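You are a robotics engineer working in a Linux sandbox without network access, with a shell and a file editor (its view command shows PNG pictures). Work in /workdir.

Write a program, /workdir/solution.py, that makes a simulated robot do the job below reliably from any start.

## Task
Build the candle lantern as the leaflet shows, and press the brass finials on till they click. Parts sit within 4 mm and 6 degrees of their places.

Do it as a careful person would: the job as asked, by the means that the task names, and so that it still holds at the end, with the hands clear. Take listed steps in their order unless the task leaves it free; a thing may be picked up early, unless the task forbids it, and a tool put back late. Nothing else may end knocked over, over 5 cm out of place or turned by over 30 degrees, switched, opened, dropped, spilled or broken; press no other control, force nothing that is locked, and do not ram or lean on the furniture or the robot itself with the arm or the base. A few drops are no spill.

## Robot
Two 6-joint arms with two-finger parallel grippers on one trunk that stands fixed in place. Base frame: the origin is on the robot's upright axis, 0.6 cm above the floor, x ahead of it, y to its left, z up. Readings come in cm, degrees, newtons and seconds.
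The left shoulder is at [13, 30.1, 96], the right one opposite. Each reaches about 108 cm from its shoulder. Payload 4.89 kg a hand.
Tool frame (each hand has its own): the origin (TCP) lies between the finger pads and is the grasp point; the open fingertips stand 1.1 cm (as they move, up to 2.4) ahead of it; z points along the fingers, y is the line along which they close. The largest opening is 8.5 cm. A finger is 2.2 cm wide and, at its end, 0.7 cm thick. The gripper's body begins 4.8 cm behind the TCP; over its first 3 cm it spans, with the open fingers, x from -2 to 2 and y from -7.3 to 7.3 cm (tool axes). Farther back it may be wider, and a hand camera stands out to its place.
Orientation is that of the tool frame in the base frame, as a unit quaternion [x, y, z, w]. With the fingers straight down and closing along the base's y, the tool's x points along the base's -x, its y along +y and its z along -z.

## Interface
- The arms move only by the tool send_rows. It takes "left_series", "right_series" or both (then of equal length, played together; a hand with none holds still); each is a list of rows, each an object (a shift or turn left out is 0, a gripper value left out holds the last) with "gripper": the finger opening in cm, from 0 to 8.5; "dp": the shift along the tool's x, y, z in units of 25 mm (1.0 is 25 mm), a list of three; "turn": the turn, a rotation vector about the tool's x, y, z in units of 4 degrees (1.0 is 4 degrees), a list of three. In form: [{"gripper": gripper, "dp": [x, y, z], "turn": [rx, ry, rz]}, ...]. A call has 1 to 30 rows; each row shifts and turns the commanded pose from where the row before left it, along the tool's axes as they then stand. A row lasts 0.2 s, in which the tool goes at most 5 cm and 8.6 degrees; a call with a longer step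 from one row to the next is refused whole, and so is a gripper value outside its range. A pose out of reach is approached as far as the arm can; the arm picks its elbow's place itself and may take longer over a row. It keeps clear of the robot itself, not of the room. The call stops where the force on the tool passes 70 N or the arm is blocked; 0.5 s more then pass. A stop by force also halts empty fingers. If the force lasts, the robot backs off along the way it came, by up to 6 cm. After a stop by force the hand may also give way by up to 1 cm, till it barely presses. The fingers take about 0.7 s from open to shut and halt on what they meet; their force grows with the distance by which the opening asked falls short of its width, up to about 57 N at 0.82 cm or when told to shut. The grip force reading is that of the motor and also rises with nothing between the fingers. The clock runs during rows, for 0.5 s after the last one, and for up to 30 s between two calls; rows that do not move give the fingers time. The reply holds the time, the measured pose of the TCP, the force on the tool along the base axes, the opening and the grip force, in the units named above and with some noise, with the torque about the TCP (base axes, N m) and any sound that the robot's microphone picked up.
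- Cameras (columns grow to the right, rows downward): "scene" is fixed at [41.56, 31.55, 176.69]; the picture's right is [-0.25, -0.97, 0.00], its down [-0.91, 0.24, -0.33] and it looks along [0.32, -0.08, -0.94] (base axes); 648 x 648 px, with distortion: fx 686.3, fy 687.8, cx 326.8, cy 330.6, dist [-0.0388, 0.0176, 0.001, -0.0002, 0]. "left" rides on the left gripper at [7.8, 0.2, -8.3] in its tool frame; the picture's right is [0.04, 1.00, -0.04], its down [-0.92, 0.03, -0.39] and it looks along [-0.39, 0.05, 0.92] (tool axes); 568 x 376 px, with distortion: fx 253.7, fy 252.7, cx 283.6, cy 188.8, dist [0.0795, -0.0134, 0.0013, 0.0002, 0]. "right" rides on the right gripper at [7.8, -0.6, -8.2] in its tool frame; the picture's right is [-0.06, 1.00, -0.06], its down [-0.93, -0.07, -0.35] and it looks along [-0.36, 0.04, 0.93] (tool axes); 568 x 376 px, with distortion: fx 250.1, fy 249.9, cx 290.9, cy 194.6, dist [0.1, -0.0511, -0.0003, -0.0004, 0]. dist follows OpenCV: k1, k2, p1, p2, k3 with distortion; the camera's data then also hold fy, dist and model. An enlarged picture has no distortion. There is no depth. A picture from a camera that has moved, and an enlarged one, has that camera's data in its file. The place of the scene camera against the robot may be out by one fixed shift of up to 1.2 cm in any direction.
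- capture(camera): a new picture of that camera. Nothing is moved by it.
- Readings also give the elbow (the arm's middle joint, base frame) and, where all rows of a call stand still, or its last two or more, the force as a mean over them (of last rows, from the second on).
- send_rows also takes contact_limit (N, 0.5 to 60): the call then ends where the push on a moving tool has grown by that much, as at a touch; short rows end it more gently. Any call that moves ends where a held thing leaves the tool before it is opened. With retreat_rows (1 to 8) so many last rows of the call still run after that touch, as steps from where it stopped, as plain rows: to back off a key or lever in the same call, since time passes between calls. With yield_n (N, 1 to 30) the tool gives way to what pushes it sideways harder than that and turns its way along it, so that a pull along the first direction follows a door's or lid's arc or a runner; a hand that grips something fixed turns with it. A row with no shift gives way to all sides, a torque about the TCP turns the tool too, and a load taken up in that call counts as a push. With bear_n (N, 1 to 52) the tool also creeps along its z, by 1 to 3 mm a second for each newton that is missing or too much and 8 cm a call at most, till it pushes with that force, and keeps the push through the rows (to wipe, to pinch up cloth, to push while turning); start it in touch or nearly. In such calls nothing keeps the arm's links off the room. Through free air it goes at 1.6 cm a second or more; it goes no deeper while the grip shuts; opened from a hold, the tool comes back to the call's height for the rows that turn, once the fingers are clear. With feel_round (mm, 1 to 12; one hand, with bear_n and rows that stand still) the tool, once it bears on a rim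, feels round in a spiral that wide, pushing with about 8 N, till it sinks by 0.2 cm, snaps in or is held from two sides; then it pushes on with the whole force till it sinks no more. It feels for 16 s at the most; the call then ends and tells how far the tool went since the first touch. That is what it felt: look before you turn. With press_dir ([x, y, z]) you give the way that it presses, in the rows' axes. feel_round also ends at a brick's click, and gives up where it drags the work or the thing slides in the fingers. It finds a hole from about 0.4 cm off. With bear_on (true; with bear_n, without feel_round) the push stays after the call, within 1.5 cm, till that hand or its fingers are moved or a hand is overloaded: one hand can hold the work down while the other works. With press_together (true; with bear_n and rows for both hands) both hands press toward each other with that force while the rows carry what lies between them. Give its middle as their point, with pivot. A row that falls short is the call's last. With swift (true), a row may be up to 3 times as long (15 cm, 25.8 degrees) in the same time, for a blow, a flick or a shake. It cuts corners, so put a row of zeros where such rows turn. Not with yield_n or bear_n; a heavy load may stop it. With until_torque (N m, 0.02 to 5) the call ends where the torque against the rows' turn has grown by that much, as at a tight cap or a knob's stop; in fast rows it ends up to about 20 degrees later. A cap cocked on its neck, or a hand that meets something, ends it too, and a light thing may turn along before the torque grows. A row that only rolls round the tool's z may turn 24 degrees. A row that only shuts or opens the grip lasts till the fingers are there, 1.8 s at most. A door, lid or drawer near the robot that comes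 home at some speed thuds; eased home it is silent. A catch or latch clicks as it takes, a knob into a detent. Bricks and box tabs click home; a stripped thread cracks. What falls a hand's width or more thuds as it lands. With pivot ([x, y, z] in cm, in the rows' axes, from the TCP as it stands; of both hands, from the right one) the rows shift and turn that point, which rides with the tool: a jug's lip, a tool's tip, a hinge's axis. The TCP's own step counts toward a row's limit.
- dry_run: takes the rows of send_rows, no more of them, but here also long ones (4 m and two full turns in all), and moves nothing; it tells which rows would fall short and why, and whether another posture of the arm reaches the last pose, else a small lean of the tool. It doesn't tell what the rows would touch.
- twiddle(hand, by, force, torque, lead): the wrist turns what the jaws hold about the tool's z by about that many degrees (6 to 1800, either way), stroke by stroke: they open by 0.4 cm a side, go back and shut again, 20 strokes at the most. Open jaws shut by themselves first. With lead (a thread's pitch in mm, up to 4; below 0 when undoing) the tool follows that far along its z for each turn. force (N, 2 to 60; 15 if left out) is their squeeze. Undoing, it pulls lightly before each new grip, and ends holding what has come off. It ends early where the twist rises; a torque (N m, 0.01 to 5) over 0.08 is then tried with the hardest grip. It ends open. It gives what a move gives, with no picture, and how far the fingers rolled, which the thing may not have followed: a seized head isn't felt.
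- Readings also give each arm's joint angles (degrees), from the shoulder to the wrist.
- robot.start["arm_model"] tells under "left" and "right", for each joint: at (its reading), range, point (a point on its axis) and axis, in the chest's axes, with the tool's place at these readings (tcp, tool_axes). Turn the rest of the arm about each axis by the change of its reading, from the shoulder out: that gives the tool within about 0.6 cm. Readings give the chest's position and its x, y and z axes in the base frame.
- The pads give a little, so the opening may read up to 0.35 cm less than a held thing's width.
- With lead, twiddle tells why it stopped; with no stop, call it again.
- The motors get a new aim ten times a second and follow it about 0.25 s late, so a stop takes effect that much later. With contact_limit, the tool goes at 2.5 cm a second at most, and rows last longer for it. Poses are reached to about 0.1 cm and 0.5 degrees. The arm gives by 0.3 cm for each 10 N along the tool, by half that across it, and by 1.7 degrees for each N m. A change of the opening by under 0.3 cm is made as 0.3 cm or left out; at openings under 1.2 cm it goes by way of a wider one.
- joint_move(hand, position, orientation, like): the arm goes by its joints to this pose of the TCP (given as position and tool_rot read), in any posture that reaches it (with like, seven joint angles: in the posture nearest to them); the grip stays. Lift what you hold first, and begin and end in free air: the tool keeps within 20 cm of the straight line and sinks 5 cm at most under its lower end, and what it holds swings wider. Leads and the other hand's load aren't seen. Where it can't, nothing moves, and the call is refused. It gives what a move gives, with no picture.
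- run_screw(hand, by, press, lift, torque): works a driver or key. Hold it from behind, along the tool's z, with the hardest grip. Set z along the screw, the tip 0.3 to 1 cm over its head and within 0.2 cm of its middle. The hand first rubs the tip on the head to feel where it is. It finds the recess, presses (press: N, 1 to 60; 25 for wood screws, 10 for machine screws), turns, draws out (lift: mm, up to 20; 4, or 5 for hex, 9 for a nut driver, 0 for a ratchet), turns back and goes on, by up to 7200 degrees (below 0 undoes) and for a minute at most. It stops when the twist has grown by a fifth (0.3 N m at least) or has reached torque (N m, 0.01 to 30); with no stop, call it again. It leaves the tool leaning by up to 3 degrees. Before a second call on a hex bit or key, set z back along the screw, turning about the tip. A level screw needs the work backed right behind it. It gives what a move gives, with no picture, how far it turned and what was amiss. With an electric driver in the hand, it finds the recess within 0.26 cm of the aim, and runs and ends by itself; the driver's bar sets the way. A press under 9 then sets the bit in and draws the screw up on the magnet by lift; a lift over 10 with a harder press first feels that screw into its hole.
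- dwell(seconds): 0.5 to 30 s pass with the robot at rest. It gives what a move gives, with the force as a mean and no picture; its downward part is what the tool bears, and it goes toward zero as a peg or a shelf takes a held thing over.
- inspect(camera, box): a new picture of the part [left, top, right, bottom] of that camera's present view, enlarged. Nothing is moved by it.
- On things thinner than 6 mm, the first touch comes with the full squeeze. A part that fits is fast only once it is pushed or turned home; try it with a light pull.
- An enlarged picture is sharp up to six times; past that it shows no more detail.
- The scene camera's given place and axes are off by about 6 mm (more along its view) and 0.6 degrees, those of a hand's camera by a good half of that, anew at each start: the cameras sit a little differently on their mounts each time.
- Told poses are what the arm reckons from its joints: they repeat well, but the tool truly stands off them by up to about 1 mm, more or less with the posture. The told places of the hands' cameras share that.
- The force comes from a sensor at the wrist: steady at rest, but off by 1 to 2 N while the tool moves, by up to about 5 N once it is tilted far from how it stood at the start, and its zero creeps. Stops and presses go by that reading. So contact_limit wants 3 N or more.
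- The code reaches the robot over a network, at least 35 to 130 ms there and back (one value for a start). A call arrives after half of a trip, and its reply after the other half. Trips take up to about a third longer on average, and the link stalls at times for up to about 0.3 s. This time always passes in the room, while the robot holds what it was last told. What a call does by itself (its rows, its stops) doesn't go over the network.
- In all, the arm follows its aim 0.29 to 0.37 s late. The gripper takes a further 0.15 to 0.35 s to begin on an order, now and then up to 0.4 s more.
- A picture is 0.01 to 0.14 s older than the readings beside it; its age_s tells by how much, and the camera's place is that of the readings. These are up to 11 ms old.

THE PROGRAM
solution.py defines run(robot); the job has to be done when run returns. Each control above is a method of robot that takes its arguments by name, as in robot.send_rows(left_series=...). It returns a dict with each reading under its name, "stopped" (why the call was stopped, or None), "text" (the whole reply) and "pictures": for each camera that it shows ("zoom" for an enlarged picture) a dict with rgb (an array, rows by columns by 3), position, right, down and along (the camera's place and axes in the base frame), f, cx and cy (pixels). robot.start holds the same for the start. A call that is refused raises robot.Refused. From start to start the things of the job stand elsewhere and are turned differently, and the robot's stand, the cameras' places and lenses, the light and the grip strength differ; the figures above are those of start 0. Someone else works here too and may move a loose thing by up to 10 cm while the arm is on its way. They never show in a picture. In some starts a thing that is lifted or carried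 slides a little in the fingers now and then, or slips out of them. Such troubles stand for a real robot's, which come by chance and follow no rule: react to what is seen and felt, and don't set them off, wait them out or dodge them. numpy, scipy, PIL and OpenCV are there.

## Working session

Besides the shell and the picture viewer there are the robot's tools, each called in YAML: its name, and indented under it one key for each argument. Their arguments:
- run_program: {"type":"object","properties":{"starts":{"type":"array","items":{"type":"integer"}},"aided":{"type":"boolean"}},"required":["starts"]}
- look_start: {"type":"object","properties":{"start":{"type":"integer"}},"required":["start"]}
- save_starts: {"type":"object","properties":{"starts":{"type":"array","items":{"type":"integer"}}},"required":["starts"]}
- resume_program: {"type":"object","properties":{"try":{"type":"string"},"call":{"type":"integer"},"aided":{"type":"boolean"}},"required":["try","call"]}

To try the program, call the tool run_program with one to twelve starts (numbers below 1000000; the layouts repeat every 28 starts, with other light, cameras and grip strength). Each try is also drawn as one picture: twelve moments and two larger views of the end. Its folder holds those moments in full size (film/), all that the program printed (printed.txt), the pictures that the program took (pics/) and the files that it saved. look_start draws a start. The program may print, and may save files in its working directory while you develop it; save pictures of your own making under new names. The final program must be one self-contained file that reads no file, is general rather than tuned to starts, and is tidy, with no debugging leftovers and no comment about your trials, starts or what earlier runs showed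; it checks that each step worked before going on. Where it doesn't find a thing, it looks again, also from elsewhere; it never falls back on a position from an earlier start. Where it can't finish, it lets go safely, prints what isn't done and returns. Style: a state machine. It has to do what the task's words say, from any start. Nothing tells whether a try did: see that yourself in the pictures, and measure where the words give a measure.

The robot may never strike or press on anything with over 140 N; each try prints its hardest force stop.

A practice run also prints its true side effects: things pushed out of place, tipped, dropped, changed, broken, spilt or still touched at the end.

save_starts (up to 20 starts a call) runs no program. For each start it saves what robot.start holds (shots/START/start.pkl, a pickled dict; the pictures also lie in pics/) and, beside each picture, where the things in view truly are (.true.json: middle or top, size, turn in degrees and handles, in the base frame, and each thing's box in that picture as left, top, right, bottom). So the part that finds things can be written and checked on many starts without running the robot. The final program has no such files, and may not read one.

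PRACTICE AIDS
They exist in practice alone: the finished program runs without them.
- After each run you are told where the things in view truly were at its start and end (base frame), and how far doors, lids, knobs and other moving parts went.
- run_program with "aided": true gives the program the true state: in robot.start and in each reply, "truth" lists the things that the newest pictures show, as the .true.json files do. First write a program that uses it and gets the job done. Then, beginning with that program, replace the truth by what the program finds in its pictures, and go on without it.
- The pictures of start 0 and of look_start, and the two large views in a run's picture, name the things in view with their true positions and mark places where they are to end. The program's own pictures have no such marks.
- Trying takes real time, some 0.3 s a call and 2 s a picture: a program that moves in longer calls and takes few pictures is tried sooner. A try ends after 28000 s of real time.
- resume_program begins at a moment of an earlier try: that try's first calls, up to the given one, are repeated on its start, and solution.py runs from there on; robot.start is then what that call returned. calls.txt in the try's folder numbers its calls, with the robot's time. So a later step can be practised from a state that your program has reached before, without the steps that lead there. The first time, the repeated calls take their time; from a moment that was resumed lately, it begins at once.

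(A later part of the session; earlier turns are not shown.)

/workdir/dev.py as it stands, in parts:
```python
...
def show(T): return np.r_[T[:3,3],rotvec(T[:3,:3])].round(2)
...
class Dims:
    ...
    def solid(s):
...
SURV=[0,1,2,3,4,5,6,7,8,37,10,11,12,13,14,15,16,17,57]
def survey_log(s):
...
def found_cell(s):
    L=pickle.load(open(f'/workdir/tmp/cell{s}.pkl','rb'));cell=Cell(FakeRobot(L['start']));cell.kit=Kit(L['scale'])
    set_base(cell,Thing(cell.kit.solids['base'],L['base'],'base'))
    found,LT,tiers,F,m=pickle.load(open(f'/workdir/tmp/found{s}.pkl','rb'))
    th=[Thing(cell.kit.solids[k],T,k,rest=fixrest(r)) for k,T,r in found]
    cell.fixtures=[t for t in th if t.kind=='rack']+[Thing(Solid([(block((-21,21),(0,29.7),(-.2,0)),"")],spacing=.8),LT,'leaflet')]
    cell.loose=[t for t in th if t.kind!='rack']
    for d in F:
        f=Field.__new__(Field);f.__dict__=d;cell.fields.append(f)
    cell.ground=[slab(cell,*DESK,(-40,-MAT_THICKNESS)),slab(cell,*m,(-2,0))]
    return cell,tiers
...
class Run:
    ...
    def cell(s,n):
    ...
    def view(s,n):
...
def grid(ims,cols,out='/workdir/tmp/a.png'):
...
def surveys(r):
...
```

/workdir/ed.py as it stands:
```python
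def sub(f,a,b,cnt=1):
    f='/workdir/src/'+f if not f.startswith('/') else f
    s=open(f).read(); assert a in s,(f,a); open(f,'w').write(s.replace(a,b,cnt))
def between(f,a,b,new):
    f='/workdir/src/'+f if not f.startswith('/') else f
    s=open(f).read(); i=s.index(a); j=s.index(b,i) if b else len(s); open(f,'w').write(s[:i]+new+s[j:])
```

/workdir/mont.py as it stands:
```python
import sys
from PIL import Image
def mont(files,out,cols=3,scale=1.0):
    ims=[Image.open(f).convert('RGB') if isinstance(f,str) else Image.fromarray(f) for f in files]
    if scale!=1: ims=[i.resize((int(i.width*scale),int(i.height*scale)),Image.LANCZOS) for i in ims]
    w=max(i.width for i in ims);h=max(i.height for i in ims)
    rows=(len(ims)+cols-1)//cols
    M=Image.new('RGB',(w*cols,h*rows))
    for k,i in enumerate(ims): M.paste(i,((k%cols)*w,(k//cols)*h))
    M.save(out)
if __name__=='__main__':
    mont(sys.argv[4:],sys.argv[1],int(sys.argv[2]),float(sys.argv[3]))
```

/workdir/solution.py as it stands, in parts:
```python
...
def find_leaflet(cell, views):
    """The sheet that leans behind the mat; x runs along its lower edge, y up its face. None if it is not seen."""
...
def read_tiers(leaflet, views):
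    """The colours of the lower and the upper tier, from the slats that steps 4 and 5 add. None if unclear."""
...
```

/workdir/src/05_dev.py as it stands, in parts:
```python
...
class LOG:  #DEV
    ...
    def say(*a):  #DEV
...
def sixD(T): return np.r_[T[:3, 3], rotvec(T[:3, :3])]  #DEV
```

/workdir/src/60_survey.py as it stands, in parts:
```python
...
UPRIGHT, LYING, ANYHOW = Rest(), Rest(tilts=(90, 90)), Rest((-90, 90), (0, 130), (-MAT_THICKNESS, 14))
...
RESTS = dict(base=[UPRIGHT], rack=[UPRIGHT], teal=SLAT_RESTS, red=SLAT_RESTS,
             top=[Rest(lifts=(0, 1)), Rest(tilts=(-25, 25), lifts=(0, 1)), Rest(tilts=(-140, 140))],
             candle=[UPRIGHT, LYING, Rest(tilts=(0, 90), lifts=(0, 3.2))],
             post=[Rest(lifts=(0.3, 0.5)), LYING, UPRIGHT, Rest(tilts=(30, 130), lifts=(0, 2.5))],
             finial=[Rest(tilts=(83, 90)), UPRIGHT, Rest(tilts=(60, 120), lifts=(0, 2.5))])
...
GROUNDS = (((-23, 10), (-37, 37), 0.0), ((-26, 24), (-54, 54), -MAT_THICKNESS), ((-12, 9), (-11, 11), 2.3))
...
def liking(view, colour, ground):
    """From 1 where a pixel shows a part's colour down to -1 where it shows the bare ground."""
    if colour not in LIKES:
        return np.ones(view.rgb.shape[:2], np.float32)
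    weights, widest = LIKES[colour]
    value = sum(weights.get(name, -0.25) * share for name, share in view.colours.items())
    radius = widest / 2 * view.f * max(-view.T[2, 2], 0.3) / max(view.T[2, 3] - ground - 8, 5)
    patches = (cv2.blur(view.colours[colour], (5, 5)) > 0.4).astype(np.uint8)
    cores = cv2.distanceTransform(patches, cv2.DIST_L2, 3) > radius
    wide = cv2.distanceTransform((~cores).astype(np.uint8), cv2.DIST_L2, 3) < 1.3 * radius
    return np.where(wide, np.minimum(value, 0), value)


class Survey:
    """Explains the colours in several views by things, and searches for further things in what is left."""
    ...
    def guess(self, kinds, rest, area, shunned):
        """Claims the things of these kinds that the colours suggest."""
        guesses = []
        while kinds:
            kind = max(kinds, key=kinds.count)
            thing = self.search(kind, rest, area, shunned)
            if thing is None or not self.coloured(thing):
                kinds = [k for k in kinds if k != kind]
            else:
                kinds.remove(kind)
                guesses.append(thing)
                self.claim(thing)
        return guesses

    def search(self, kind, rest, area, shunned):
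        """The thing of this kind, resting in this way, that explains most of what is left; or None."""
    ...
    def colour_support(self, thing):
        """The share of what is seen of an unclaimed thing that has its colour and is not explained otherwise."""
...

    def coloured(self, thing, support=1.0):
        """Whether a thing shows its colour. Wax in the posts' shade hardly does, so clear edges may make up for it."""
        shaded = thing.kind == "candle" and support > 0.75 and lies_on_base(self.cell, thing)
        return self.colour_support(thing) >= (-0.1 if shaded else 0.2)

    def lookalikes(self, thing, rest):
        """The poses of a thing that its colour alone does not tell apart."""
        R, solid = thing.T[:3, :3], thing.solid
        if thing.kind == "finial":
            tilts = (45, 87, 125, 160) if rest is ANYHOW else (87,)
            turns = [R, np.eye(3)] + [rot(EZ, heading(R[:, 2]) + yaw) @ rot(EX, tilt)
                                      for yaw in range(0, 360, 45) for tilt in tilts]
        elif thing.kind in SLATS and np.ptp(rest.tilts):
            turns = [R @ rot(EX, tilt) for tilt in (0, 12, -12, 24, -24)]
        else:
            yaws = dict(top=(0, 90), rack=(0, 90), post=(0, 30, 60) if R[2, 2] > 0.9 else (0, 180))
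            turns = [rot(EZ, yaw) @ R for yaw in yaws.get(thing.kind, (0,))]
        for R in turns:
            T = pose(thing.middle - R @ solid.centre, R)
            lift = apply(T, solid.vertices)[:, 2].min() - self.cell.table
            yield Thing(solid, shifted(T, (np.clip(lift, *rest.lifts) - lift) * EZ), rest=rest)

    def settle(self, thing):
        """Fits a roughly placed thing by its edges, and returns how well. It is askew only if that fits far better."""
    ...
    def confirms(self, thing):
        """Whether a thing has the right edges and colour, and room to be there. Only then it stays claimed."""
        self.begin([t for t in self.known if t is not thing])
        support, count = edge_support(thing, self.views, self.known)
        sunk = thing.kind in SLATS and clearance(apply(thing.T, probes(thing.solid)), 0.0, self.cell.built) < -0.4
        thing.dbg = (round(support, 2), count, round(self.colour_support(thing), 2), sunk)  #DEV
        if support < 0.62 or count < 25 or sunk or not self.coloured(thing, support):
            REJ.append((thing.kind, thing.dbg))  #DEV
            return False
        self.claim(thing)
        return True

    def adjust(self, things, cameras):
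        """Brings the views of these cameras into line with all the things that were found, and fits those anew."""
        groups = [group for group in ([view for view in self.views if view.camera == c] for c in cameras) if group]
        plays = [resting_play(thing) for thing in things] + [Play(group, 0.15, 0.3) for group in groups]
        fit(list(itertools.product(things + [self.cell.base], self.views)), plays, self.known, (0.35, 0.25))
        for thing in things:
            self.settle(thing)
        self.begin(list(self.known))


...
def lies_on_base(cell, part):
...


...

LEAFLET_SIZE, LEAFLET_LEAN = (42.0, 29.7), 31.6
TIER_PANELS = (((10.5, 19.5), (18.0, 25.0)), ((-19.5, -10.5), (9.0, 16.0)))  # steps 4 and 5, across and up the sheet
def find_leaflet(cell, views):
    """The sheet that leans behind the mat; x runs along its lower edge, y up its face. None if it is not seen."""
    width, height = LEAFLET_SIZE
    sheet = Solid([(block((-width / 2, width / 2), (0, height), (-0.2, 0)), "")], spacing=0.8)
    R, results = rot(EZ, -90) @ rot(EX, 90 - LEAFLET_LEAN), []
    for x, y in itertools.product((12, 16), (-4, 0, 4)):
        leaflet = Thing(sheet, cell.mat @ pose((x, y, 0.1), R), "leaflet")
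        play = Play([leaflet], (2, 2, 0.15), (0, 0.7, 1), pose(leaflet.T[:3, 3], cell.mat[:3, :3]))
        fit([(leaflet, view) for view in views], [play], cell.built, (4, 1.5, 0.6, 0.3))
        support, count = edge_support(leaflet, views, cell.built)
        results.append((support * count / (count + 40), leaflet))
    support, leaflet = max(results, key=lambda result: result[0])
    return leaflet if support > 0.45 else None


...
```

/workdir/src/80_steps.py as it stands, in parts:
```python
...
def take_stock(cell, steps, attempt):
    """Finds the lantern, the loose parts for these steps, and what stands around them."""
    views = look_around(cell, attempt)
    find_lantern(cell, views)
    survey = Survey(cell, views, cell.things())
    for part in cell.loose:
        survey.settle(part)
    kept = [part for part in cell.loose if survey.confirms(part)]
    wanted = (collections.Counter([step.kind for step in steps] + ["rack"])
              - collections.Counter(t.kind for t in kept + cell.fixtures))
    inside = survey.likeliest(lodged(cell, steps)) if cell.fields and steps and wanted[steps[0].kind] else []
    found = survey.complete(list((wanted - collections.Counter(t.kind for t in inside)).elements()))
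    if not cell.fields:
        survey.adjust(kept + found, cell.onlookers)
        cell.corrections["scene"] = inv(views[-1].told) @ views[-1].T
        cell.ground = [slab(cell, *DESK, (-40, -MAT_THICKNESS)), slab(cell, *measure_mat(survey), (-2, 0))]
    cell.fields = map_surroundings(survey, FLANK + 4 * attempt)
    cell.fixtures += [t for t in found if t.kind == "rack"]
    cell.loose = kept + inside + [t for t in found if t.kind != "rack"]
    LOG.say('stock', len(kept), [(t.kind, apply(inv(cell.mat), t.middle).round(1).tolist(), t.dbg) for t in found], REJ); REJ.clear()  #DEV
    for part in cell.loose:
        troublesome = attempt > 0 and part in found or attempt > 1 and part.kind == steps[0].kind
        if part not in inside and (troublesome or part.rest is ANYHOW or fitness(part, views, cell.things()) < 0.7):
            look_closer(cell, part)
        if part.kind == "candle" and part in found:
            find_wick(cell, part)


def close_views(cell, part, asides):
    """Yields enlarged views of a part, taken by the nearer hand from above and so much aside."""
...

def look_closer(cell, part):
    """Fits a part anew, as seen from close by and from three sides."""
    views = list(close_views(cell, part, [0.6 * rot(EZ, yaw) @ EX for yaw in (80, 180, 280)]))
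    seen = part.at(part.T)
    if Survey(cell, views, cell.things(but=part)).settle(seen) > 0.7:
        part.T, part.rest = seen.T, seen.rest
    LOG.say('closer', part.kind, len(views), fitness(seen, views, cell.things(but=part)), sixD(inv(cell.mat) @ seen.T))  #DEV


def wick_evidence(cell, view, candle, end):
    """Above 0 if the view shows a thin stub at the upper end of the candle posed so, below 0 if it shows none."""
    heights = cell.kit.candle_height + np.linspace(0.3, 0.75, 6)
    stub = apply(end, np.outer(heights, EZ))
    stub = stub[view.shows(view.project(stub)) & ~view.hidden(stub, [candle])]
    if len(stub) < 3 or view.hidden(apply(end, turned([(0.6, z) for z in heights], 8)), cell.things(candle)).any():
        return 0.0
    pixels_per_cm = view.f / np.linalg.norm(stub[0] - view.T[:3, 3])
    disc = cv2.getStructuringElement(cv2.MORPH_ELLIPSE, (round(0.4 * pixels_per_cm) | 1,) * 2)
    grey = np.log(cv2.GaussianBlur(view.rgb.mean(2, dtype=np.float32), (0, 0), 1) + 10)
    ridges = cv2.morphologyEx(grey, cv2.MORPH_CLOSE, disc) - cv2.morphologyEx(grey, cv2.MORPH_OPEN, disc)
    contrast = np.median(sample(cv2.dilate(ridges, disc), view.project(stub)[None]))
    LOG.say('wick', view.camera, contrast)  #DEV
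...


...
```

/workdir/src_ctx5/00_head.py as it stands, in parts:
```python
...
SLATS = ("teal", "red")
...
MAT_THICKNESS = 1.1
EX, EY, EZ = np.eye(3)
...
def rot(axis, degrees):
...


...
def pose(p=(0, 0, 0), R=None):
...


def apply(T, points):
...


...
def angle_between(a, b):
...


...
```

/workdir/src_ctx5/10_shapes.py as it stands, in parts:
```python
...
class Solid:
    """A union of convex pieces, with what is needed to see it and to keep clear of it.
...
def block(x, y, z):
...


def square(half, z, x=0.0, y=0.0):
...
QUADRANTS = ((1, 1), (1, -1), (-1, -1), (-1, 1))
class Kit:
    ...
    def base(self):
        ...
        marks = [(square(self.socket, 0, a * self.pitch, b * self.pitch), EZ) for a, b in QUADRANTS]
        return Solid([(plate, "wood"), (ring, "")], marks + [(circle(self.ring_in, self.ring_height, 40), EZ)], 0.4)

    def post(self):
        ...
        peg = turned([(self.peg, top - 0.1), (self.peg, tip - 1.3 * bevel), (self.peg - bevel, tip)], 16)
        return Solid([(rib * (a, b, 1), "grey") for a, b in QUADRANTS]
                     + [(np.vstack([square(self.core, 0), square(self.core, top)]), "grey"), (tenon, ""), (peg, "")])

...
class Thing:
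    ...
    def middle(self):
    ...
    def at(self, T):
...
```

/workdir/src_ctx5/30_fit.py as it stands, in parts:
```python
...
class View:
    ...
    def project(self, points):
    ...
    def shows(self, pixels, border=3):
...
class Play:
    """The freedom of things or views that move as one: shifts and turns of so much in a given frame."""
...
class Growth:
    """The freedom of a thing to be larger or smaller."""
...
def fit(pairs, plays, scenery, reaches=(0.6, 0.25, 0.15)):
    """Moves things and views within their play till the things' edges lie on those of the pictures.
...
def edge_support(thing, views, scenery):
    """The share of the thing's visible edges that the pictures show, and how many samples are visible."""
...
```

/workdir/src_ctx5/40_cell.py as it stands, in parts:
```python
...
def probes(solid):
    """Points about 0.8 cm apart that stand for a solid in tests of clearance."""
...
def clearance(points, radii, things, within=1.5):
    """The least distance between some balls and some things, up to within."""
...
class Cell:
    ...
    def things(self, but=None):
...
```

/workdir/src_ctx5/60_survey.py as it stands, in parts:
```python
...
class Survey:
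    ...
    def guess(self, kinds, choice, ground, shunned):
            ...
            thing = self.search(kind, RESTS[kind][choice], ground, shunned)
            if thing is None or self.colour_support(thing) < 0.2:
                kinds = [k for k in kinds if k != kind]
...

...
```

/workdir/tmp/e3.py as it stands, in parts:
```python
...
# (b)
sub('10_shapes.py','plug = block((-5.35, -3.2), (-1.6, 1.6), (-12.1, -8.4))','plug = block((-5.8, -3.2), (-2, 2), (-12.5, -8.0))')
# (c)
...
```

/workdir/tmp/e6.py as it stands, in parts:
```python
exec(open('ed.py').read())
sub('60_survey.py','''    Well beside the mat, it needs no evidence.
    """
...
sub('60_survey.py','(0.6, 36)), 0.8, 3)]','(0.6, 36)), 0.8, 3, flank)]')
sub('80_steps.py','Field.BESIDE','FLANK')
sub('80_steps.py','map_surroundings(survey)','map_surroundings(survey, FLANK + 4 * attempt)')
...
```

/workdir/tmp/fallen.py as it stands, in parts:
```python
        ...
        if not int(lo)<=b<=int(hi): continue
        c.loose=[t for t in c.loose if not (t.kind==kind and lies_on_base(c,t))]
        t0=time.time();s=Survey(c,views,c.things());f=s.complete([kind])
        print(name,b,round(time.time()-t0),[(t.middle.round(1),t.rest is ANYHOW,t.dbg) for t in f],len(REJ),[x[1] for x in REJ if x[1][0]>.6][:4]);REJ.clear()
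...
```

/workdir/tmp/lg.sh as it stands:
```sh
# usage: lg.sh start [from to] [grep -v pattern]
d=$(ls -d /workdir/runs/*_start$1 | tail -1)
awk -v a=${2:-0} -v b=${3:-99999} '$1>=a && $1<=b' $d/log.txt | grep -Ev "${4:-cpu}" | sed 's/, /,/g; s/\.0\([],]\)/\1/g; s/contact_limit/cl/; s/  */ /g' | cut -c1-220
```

run_program:
  starts: [7]

```text
start 7: the program ran to its end; ended at 1688 s after 758 calls; force stops 0; side effects: none; picture: runs/022_start7/film.png
truly, at the start (base frame, cm): grooved post middle [83.3, 61.4, 83.7], turned 94.0 degrees; grooved post middle [83.8, 55.4, 83.7], turned 94.0 degrees; grooved post middle [76.9, 60.9, 83.7], turned 94.0 degrees; grooved post middle [77.3, 54.9, 83.7], turned -84.0 degrees; teal slat middle [81.0, 2.8, 79.2], turned -95.0 degrees; teal slat middle [83.4, 1.7, 79.2], turned 94.0 degrees; teal slat middle [88.2, 0.3, 79.2], turned -84.0 degrees; teal slat middle [70.6, 57.4, 79.2], turned 94.0 degrees; red slat middle [73.3, 1.0, 79.2], turned -86.0 degrees; red slat middle [90.2, 2.2, 79.2], turned -86.0 degrees; red slat middle [76.7, 1.2, 79.2], turned 94.0 degrees; red slat middle [65.1, 57.0, 79.2], turned 95.0 degrees; pillar candle middle [67.0, 64.3, 80.8], turned -174.0 degrees; lantern top middle [69.1, 13.7, 81.5], turned 132.0 degrees; brass finial middle [80.9, 48.6, 77.9], turned -123.0 degrees; brass finial middle [70.4, 39.5, 77.9], turned 62.0 degrees
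truly, at the end (base frame, cm): grooved post middle [76.9, 25.8, 83.9], turned 94.0 degrees; grooved post middle [87.2, 26.6, 83.9], turned 95.0 degrees; grooved post middle [76.2, 36.1, 83.9], turned 94.0 degrees; grooved post middle [86.5, 36.9, 83.9], turned -86.0 degrees; teal slat middle [81.4, 36.5, 81.6], turned 4.0 degrees; teal slat middle [82.1, 26.2, 81.6], turned -176.0 degrees; teal slat middle [76.5, 30.9, 81.6], turned -86.0 degrees; teal slat middle [86.9, 31.8, 81.6], turned -86.0 degrees; red slat middle [86.9, 31.8, 86.1], turned 94.0 degrees; red slat middle [76.5, 31.0, 86.1], turned -86.0 degrees; red slat middle [82.1, 26.1, 86.1], turned 4.0 degrees; red slat middle [81.3, 36.5, 86.1], turned 4.0 degrees; pillar candle middle [81.7, 31.3, 83.2], turned 157.0 degrees; lantern top middle [81.7, 31.3, 92.0], turned 94.0 degrees; brass finial middle [91.5, 47.7, 77.8], turned 178.0 degrees; brass finial middle [76.9, 25.8, 90.7], turned -155.0 degrees
tiers [ 0.05  -0.087]
76 carry: INJECTED drop
155 carry: INJECTED drop
252 carry: INJECTED drop
306 carry: the part slipped out of the fingers
363 carry: INJECTED drop
482 carry: INJECTED drop
631 carry: the part slipped out of the fingers
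657 plan: there is no way to bring a finial to its place
679 plan: no finial is to be seen
699 plan: no finial is to be seen
718 plan: no finial is to be seen
737 plan: no finial is to be seen
758 plan: no finial is to be seen
Not done: 1 x finial not put in.
t 1687 n 758 cpu 362
```

```bash
cd /workdir && bash tmp/lg.sh 7 252 760 'cpu|freer|lantern|colour|refit|press|> |likeliest| put ' | cut -c1-150 | awk '$1<345 || $1>600'; bash tmp/lg.sh 7 300 306 'cpu|freer'| cut -c1-150; bash tmp/lg.sh 7 626 631 'cpu|freer'| cut -c1-150; cat > tmp/x.py <<'E'
from dev import *
r=Run(7);c=r.cell(679);print(apply(inv(c.mat),(91.5,47.7,77.8)))
ns=[n for n in r.V if 657<n<=679];print(ns)
ims=[]
for n in ns:
    v=r.view(n);p=v.project(np.array([91.5,47.7,77.8]))
    if v.shows(p):
        im=np.pad(v.rgb,((40,40),(40,40),(0,0)))[int(p[1]):int(p[1])+80,int(p[0]):int(p[0])+80];ims.append(cv2.resize(im,None,fx=3,fy=3))
grid(ims,5)
E
./py tmp/x.py
```

```text
252 549 SETBACK INJECTED drop
274 592 stock 8 [('red',[2.8,2.4,6.4],(0.88,473,0.58,False))] [('red',(0.54,336,0.23,True)),('red',(0.64,133,0.22,True)),('red',(0.53,249,0.32,True)),
280 634 closer red 3 0.93 [2.8,2.33,6.32,41.66,9.9,-70.98]
280 634 move left red None [28.14,1.8] [18,1.8] [2,39,87,145,110,-76] [-14,21,124,163,95,16] [-4.48,0,4,0,162,0]
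283 650 move left red None [27.97,1.8] [18,1.8] [1,38,87,146,110,-76] [-14,21,124,163,95,16] [-4.48,0,4,0,162,0]
299 681 move left red red [0,1.8] [0,1.1] [-17,28,106,135,90,13] [-2,50,56,105,90,-88] [0,0,2.55,0,180,0]
306 694 SETBACK the part slipped out of the fingers
328 732 stock 8 [('red',[-14.9,15.9,2.3],(0.93,1254,0.66,False))] []
335 767 closer red 3 0.92 [6.39,-29.58,2.27,0.33,-0.4,-90.12]
343 787 closer red 3 0.95 [-10.51,-29.54,2.3,0.02,-0.09,-90.03]
623 1371 move left finial finial [19.82,1.8] [70,1.8] [-19,54,59,98,78,-144] [7,45,109,217,128,-163] [1.67,0,2.11,-0,-110,-0]
631 1389 SETBACK the part slipped out of the fingers
651 1430 stock 0 [('finial',[12.2,15.3,-0.6],(0.83,71,0.54,False))] []
657 1450 closer finial 3 0.8 [11.68,16.08,-0.42,32.44,-13.84,-25.24]
657 1450 SETBACK there is no way to bring a finial to its place
679 1490 stock 0 [] [('finial',(0.94,222,-0.08,False))]
679 1490 SETBACK no finial is to be seen
699 1535 stock 0 [] [('finial',(0.86,174,-0.13,False))]
699 1535 SETBACK no finial is to be seen
718 1576 stock 0 [] [('finial',(0.79,129,0.2,False)),('finial',(0.85,116,0.2,False)),('finial',(0.8,186,-0.58,False))]
718 1576 SETBACK no finial is to be seen
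737 1623 stock 0 [] [('finial',(0.59,440,0.25,False)),('finial',(0.6,358,0.4,False)),('finial',(0.58,438,0.24,False)),('finial',(0.59,491,0.24,False))
737 1623 SETBACK no finial is to be seen
758 1687 stock 0 [] []
758 1687 SETBACK no finial is to be seen
300 685 > left 13 [65.39,46.03,84.68] w 2.39 F [0.6,-0.5,0.1] 
301 685 refit red 0.25 [0.98,148] [-0.02,-0.03,0.02,-0.1,-0.01,-0.26]
301 685 colour 0.94 0.69
302 687 > left 2 [65.39,46.03,84.69] w 2.39 F [0.1,-0.6,0.1] 
303 689 > left 8 {'cl': 6.0} [65.41,46.05,81.67] w 2.39 F [0.1,-0.3,0.4] 
304 691 > left 1 [65.41,46.04,81.67] w 0.59 F [0.1,-0.5,0.4] 
305 692 > left 4 [65.41,46.02,83.36] w 0.59 F [0.3,-0.5,-0.5] 
306 694 > left 28 [65.39,45.99,92.89] w 0.0 F [0.1,-0.6,-0.4] {'stopped': 'stopped in row 5 (left hand): the held thing left the tool; the commanded p
306 694 SETBACK the part slipped out of the fingers
626 1380 refit finial 0.25 [1,75] [-0.07,0.03,0.05,0.75,-0.16,0]
626 1380 colour 0.91 0.73
627 1381 > left 2 [82.05,49.98,82.16] w 3.88 F [0.4,-1.2,0.2] 
628 1383 > left 7 {'cl': 6.0} [81.57,49.17,79.78] w 3.88 F [0.9,-1.2,0.5] 
629 1385 > left 1 [81.57,49.17,79.79] w 2.05 F [0.7,-1.3,0.5] 
630 1387 > left 4 [81.6,49.2,81.44] w 2.05 F [0.3,-1.2,-0.5] 
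631 1389 > left 22 [81.61,49.17,92.99] w 0.96 F [0.2,-1.1,-0.4] {'stopped': 'stopped in row 6 (left hand): the held thing left the tool; the commanded
631 1389 SETBACK the part slipped out of the fingers
[11.152 15.671  0.889]
[660, 662, 664, 666, 669, 672, 675, 677, 678, 679]
```

View /workdir/tmp/a.png

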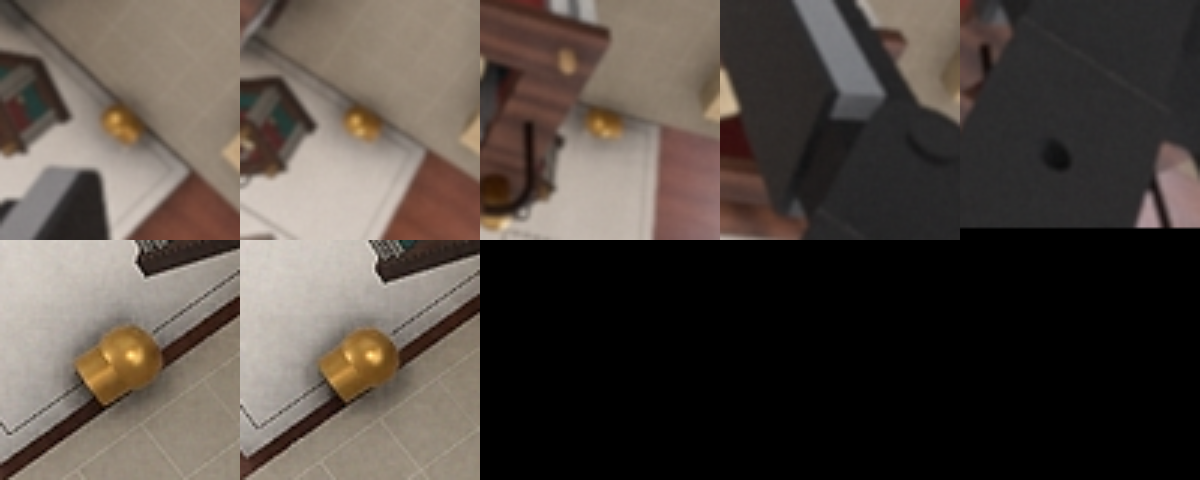

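```bash
cd /workdir && python3 - <<'E'
exec(open('ed.py').read())
sub('60_survey.py','''        return np.ones(view.rgb.shape[:2], np.float32)''','''        return np.full(view.rgb.shape[:2], 0.32, np.float32)''')
sub('10_shapes.py','(ring, "")','(ring, "brass")')
sub('10_shapes.py','''        return Solid([(rib * (a, b, 1), "grey") for a, b in QUADRANTS]
                     + [(np.vstack([square(self.core, 0), square(self.core, top)]), "grey"), (tenon, ""), (peg, "")])''','''        body = [rib * (a, b, 1) for a, b in QUADRANTS] + [np.vstack([square(self.core, 0), square(self.core, top)])]
        return Solid([(piece, "grey") for piece in body] + [(tenon, "pine"), (peg, "pine")])''')
sub('60_survey.py','''        sunk = thing.kind in SLATS and clearance(apply(thing.T, probes(thing.solid)), 0.0, self.cell.built) < -0.4
''','''        solids = [t for t in self.known if t.kind == "leaflet" or thing.kind in SLATS and t in self.cell.built]
        sunk = clearance(apply(thing.T, probes(thing.solid)), 0.0, solids) < -0.4
''')
sub('60_survey.py','''    return leaflet if support > 0.45 else None''','''    leaflet.solid = Solid([(block((-width / 2, width / 2), (0, height), (-1.2, 0)), "")], spacing=5)  # with its stand
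    return leaflet if support > 0.45 else None''')
sub('/workdir/dev.py','(0,29.7),(-.2,0))','(0,29.7),(-1.2,0))',2)
sub('/workdir/tmp/fallen.py','t.kind==kind and lies_on_base(c,t)','t.kind==kind and (lies_on_base(c,t) or len(c.loose)==1)')
E
./py tmp/fallen.py 022_start7:finial:640:760 021_start11:candle:120:250
```

```text
022_start7 651 74 [(array([ 89.2, -31.3,  77.4]), True, (0.71, 290, 0.33, False))] 25 [(0.86, 125, 0.33, True), (0.82, 280, 0.54, True), (0.81, 284, 0.54, True), (0.88, 122, 0.32, True)]
   lead 1.7 way [(55, 15.5), (60, 15.5)] 53 aside True
022_start7 679 54 [] 21 [(0.93, 342, 0.42, True), (0.92, 301, 0.42, True), (0.91, 306, 0.42, True), (0.92, 243, 0.44, True)]
022_start7 699 78 [] 22 [(0.89, 231, 0.55, True), (0.88, 216, 0.55, True), (0.88, 210, 0.55, True), (0.88, 171, 0.43, True)]
022_start7 718 93 [] 28 [(0.77, 286, 0.34, True), (0.82, 189, 0.09, True), (0.85, 183, 0.6, True), (0.77, 286, 0.34, True)]
022_start7 737 60 [(array([91.4, 47.7, 78. ]), False, (0.87, 358, 0.45, False))] 17 [(0.89, 308, 0.46, True), (0.88, 345, 0.46, True), (0.9, 297, 0.45, True), (0.89, 347, 0.46, True)]
   lead 1.7 way [(60, 48.0), (0, 48.0), (20, 11.000000000000002), (70, 11.000000000000002)] 794 aside True
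022_start7 758 44 [] 22 [(0.92, 209, 0.51, True), (0.95, 238, 0.52, True), (0.92, 209, 0.51, True), (0.93, 184, 0.53, True)]
021_start11 128 3 [(array([83.5, 35.9, 83.7]), True, (0.84, 579, 0.59, False))] 3 []
   lead 1.7 way [(10, 2.0), (0, 2.0)] 3 aside True
021_start11 152 7 [(array([83.5, 35.8, 83.6]), True, (0.9, 646, 0.59, False))] 8 []
   lead 1.7 way [(11, 2.0), (0, 2.0)] 5 aside True
021_start11 179 7 [(array([83.5, 35.7, 83.6]), True, (0.83, 659, 0.65, False))] 8 []
   lead 1.7 way [(12, 2.0), (0, 2.0)] 5 aside True
021_start11 198 7 [(array([83.6, 36. , 83.7]), True, (0.81, 623, 0.6, False))] 8 []
   lead 1.7 way [(10, 2.0), (0, 2.0)] 3 aside True
021_start11 218 6 [(array([83.5, 35.8, 83.6]), True, (0.88, 697, 0.61, False))] 8 []
   lead 1.7 way [(12, 2.0), (0, 2.0)] 5 aside True
021_start11 241 7 [(array([83.6, 35.9, 83.5]), True, (0.91, 685, 0.62, False))] 8 []
   lead 1.7 way [(10, 2.0), (0, 2.0)] 3 aside True
```

```bash
cd /workdir && python3 - <<'E'
exec(open('ed.py').read())
between('60_survey.py','''    def coloured(self''','''    def lookalikes(self''','')
sub('60_survey.py','not self.coloured(thing, support)','self.colour_support(thing) < 0.2')
sub('60_survey.py','not self.coloured(thing)','self.colour_support(thing) < 0.2')
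E
cat > tmp/x.py <<'E'
from dev import *
r=Run(7)
for b,c,views in surveys(r):
    if b!=679: continue
    L=c.fixtures[0];print(show(inv(c.mat)@L.T),apply(inv(L.T),(91.5,47.7,77.8)),c.ground[-1].solid.vertices.max(0))
    s=Survey(c,views,c.things())
    for rest in (RESTS['finial'][0],ANYHOW):
        t=s.search('finial',rest,GROUNDS[1][:2],[]);print(t.middle);print(s.settle(t),t.middle,apply(inv(L.T),t.middle),t.T[:3,2],clearance(apply(t.T,probes(t.solid)),0.,[L]))
for d in sorted(glob.glob('runs/0[12][1-8]_*/log.pkl'))[-16:]:
    try: r=Run(d.split('/')[1]);c=r.cell(45)
    except Exception: continue
    if c.fixtures: print(d[5:16],(inv(c.mat)@c.fixtures[0].T)[:3,3].round(1),round(angle_between(c.fixtures[0].T[:3,1],EZ),1),c.ground[-1].solid.vertices.max(0)[0],end=' | ')
E
./py tmp/x.py
```

```text
[ 11.15  -0.07   0.03  45.66 -45.74 -81.41] [-15.737   0.722   0.46 ] [10.5 36.   0. ]
[91.356 47.701 77.942]
0.8944096670164123 [91.63  48.069 77.942] [-16.096   0.925   0.4  ] [-0.986 -0.162  0.039] -0.5709918272679786
[110.529 -23.058  76.83 ]
0.48451754093279625 [110.834 -23.62   75.965] [ 56.816   6.444 -12.461] [-0.171 -0.935  0.311] 1.5
015_start3/ [11.6 -1.5 -0.1] 31.5 9.5 | 016_start1/ [14.2 -3.7  0.1] 31.5 10.0 | 016_start13 [11.6 -0.7 -0. ] 31.3 10.0 | 016_start14 [11.8 -1.5 -0.4] 32.2 9.5 | 016_start15 [12.2 -0.5 -0.4] 32.1 9.5 | 016_start2/ [11.1  0.  -0.1] 31.5 10.0 | 016_start6/ [11.7 -1.  -0.1] 31.5 9.5 | 016_start8/ [11.1 -0.2 -0. ] 31.2 10.0 | 018_start12 [12.2 -3.  -0.2] 31.0 9.5 | 018_start17 [11.4 -1.7 -0.1] 31.4 9.5 | 018_start6/ [11.7 -1.  -0.1] 31.5 9.5 | 021_start11 [12.3 -1.6  0. ] 31.2 9.5 | 021_start29 [14.2 -3.7  0. ] 31.1 10.0 | 021_start7/ [11.2 -0.1  0. ] 31.3 10.0 | 021_start9/ [11.2 -0.  -0.2] 31.3 10.0 | 022_start7/ [11.1 -0.1  0. ] 31.3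 10.5 | 
```

```bash
cd /workdir && cat > tmp/x.py <<'E'
from dev import *
for name in ('022_start7','018_start12','016_start14','021_start29','016_start2'):
    r=Run(name);V=[]
    for b,c,views in itertools.islice(surveys(r),3): V+=views
    L=c.fixtures[0];k=1.0
    for reach in (1.2,0.6,0.4,0.3):
        L.solid=Solid([(block((-21*k,21*k),(0,29.7*k),(-.05,0)),"")],spacing=.8);g=Growth(L,0.02)
        fit([(L,v) for v in V],[Play([L],1,(0,2,2),pose(L.T[:3,3],c.mat[:3,:3])),g],c.things(),(reach,));k*=g.factor
    print(name,round(k,3),round(c.kit.scale,3),(inv(c.mat)@L.T)[:3,3].round(2),round(angle_between(L.T[:3,1],EZ),1),edge_support(L,V,c.things()),apply(inv(L.T),(91.5,47.7,77.8)),apply(inv(L.T),r.cell(b).fixtures[0].T[:3,3]))
E
./py tmp/x.py
```

```text
022_start7 1.003 1.025 [11.48 -0.14 -0.68] 30.2 (0.9923166598005718, 1201) [-15.81    1.176   1.095] [-0.072  0.446  0.647]
018_start12 1.003 0.96 [12.58 -2.98 -1.12] 28.3 (0.9822881634385948, 982) [-36.104  -4.164  10.234] [-0.003  0.662  0.803]
016_start14 1.002 0.98 [11.87 -1.53 -0.61] 29.9 (0.9894555671599427, 1049) [-21.223   0.63   -0.692] [-0.011  0.153  0.218]
021_start29 1.002 0.998 [14.47 -3.75 -0.86] 28.7 (0.8239419594856342, 1150) [-33.389  -3.113   9.518] [-0.041  0.643  0.646]
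016_start2 1.002 1.03 [11.33 -0.   -0.57] 30.2 (0.9936536483636627, 732) [-46.507  -6.713  14.954] [-0.013  0.308  0.477]
```

```bash
cd /workdir && python3 - <<'E'
exec(open('ed.py').read())
sub('60_survey.py','''    leaflet.solid = Solid([(block((-width / 2, width / 2), (0, height), (-1.2, 0)), "")], spacing=5)  # with its stand
''','')
sub('/workdir/dev.py','(0,29.7),(-1.2,0))','(0,29.7),(-.2,0))',2)
between('60_survey.py','''        solids = [t for t in self.known if t.kind == "leaflet"''','''        thing.dbg = (round(support''','''        sunk = (clearance(thing.middle[None], 0.0, self.cell.fixtures[:1]) < 0.4 or thing.kind in SLATS
                and clearance(apply(thing.T, probes(thing.solid)), 0.0, self.cell.built) < -0.4)
''')
sub('60_survey.py','(42.0, 29.7), 31.6','(42.0, 29.7), 30.0')
sub('60_survey.py','pose((x, y, 0.1), R)','pose((x, y, 0.4 - MAT_THICKNESS), R)')
sub('60_survey.py','(2, 2, 0.15), (0, 0.7, 1)','(2, 2, 0.4), (0, 1, 1)')
sub('60_survey.py','''        fit(list(itertools.product(things + [self.cell.base], self.views)), plays, self.known, (0.35, 0.25))
''','''        fit(list(itertools.product(things + [self.cell.base], self.views)), plays, self.known, (0.35, 0.25))
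        leaflet = self.cell.fixtures[:1]
        fit(list(itertools.product(leaflet, self.views)), [Play(leaflet, 0.5, 1)], self.known, (1.0, 0.5, 0.3))
''')
sub('/workdir/tmp/fallen.py',"        t0=time.time();","        L=c.fixtures[:1];fit(list(itertools.product(L,views)),[Play(L,.5,1)],c.things(),(1.,.5,.3));t0=time.time();")
between('80_steps.py','def look_closer','def wick_evidence','''def look_closer(cell, part):
    """Fits a loose part anew, as seen from close by and from three sides; forgets it if it is none after all."""
    views = list(close_views(cell, part, [0.6 * rot(EZ, yaw) @ EX for yaw in (80, 180, 280)]))
    seen = part.at(part.T)
    support = Survey(cell, views, cell.things(but=part)).settle(seen)
    LOG.say('closer', part.kind, len(views), support, sixD(inv(cell.mat) @ seen.T))  #DEV
    if support > 0.7:
        part.T, part.rest = seen.T, seen.rest
    elif support < 0.55 and len(views) > 1:
        cell.loose.remove(part)


''')
sub('80_steps.py','''    for part in cell.loose:
        troublesome''','''    for part in list(cell.loose):
        troublesome''')
E
./py tmp/fallen.py 022_start7:finial:640:760; cat tmp/det.py | head -20
```

```text
022_start7 651 4 [(array([91.5, 47.7, 77.9]), False, (0.81, 320, 0.52, False))] 0 []
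   lead 1.7 way [(60, 48.0), (0, 48.0), (20, 11.000000000000002), (70, 11.000000000000002)] 1463 aside True
022_start7 679 2 [(array([91.4, 47.7, 77.9]), False, (0.93, 345, 0.41, False))] 0 []
   lead 1.7 way [(60, 48.0), (0, 48.0), (20, 11.000000000000002), (70, 11.000000000000002)] 969 aside True
022_start7 699 4 [(array([91.5, 47.7, 77.9]), False, (0.88, 276, 0.57, False))] 0 []
   lead 1.7 way [(60, 48.0), (0, 48.0), (20, 11.000000000000002), (70, 11.000000000000002)] 1413 aside True
022_start7 718 4 [(array([91.1, 47.8, 77.9]), False, (0.77, 310, 0.35, False))] 0 []
   lead 1.7 way [(3, 48.0), (0, 48.0), (20, 11.000000000000002), (70, 11.000000000000002)] 1581 aside True
022_start7 737 4 [(array([91.5, 47.7, 77.9]), False, (0.9, 305, 0.46, False))] 0 []
   lead 1.7 way None 328 aside False
022_start7 758 2 [(array([91.4, 47.7, 77.9]), False, (0.94, 237, 0.51, False))] 0 []
   lead 1.7 way None 327 aside False
from dev import *
KIND={'grooved post':'post','teal slat':'teal','red slat':'red','pillar candle':'candle','lantern top':'top','brass finial':'finial'}
WANT=['top','candle','rack']+['post','teal','red','finial']*4
def detect(s):
    cell,V=survey_log(s);cell.random=np.random.default_rng(1)
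    L=find_leaflet(cell,V['all'][1:]+V['leaflet']);tiers=read_tiers(L,V['leaflet'])
    views=V['survey']+V['tile'];t0=time.time()
    S=Survey(cell,views,[cell.base,L]);found=S.complete(WANT);S.adjust(found,['scene','right'])
    for f in found: f.dbg=(round(edge_support(f,views,S.known)[0],2),)+f.dbg[1:]
    out=[]
    for t in truth(s):
        c=[f for f in found if f.kind==KIND[t['name']]]
        e=min([np.linalg.norm(f.middle-t['centre']) for f in c]+[99])
        if e>.35: out.append((KIND[t['name']],float(round(e,2)),apply(inv(cell.mat),t['centre']).round().tolist()))
    t1=time.time();F=map_surroundings(S,99);m=measure_mat(S)
    print(s,tiers[0],'n',len(found),'t',round(t1-t0),round(time.time()-t1),m.ravel(),out,[(f.kind,f.dbg) for f in found if (f.dbg[0]<.72 or f.dbg[2]<.3) and f.kind!='rack'],'rej',dict(collections.Counter(r[0] for r in REJ)),flush=True);REJ.clear()
    pickle.dump(([(f.kind,f.T,tuple(f.rest)) for f in found],L.T,tiers,[f.__dict__ for f in F],m),open(f'tmp/found{s}.pkl','wb'))
for s in (list(map(int,sys.argv[1:])) or SURV): detect(s)
```

```bash
cd /workdir && sed -i 's/    views=V\[.survey.\]+V/    cell.fixtures=[L]\n&/' tmp/det.py && cat > tmp/x.py <<'E'
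from dev import *
for s in SURV:
    cell,V=survey_log(s)
    L=find_leaflet(cell,V['all'][1:]+V['leaflet']);print(s,(inv(cell.mat)@L.T)[:3,3].round(1),round(angle_between(L.T[:3,1],EZ),1),end=' ');T=L.T
    views=V['survey']+V['tile'];fit([(L,v) for v in views],[Play([L],.5,1)],cell.things(),(1.,.5,.3));print((inv(cell.mat)@L.T)[:3,3].round(1),round(angle_between(L.T[:3,1],EZ),1),end=' ');L.T=T
    tiers=read_tiers(L,V['leaflet'])
E
./py tmp/x.py; cat src/*.py > solution.py
```

```text
0 [12.2 -1.6  0.1] 31.6 [12.4 -1.6 -0.5] 30.6 tiers [ 0.049 -0.088]
1 [14.5 -3.7 -0.7] 28.7 [14.5 -3.9 -0.8] 29.3 tiers [ 0.041 -0.079]
2 [11.1 -0.  -0.1] 31.6 [11.3 -0.  -0.6] 30.2 tiers [ 0.054 -0.098]
3 [11.7 -1.5 -0.4] 31.7 [11.7 -1.5 -0.4] 30.4 tiers [ 0.053 -0.088]
4 [11.2 -0.3  0.1] 31.4 [11.6 -0.3 -0.7] 29.8 tiers [ 0.046 -0.077]
5 [12.3  1.3 -1. ] 29.0 [12.2  1.3 -0.7] 29.2 tiers [-0.069  0.06 ]
6 [11.9 -1.  -0.6] 31.9 [11.9 -1.1 -0.6] 30.0 tiers [-0.062  0.056]
7 [11.3 -0.1 -0.4] 32.2 [11.5 -0.2 -0.6] 29.9 tiers [ 0.053 -0.09 ]
8 [11.2 -0.2 -0.1] 31.3 [11.4 -0.1 -0.6] 30.2 tiers [ 0.052 -0.086]
37 [11.3 -0.1 -0.8] 30.0 [11.4 -0.  -0.6] 30.2 tiers [ 0.045 -0.066]
10 [12.8 -1.8 -0.9] 28.8 [12.8 -1.8 -0.8] 29.8 tiers [ 0.058 -0.09 ]
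11 [12.6 -1.7 -0.8] 32.3 [12.5 -1.6 -0.4] 29.8 tiers [-0.068  0.065]
12 [12.2 -3.  -0.2] 30.8 [12.4 -3.  -0.8] 30.9 tiers [ 0.049 -0.086]
13 [11.9 -0.8 -0.6] 29.2 [11.8 -0.7 -0.6] 29.7 tiers [ 0.049 -0.094]
14 [12.  -1.6 -0.9] 28.8 [11.9 -1.5 -0.5] 29.8 tiers [ 0.058 -0.096]
15 [12.2 -0.5 -0.4] 32.1 [12.3 -0.5 -0.6] 30.0 tiers [ 0.046 -0.087]
16 [12.3 -1.2 -0.9] 29.3 [12.3 -1.3 -1. ] 30.0 tiers [ 0.038 -0.073]
17 [11.7 -1.8 -0.9] 28.8 [11.6 -1.7 -0.8] 29.0 tiers [-0.054  0.056]
57 [14.5 -3.7 -0.7] 28.5 [14.5 -3.7 -0.9] 28.5 tiers [ 0.046 -0.085]
```

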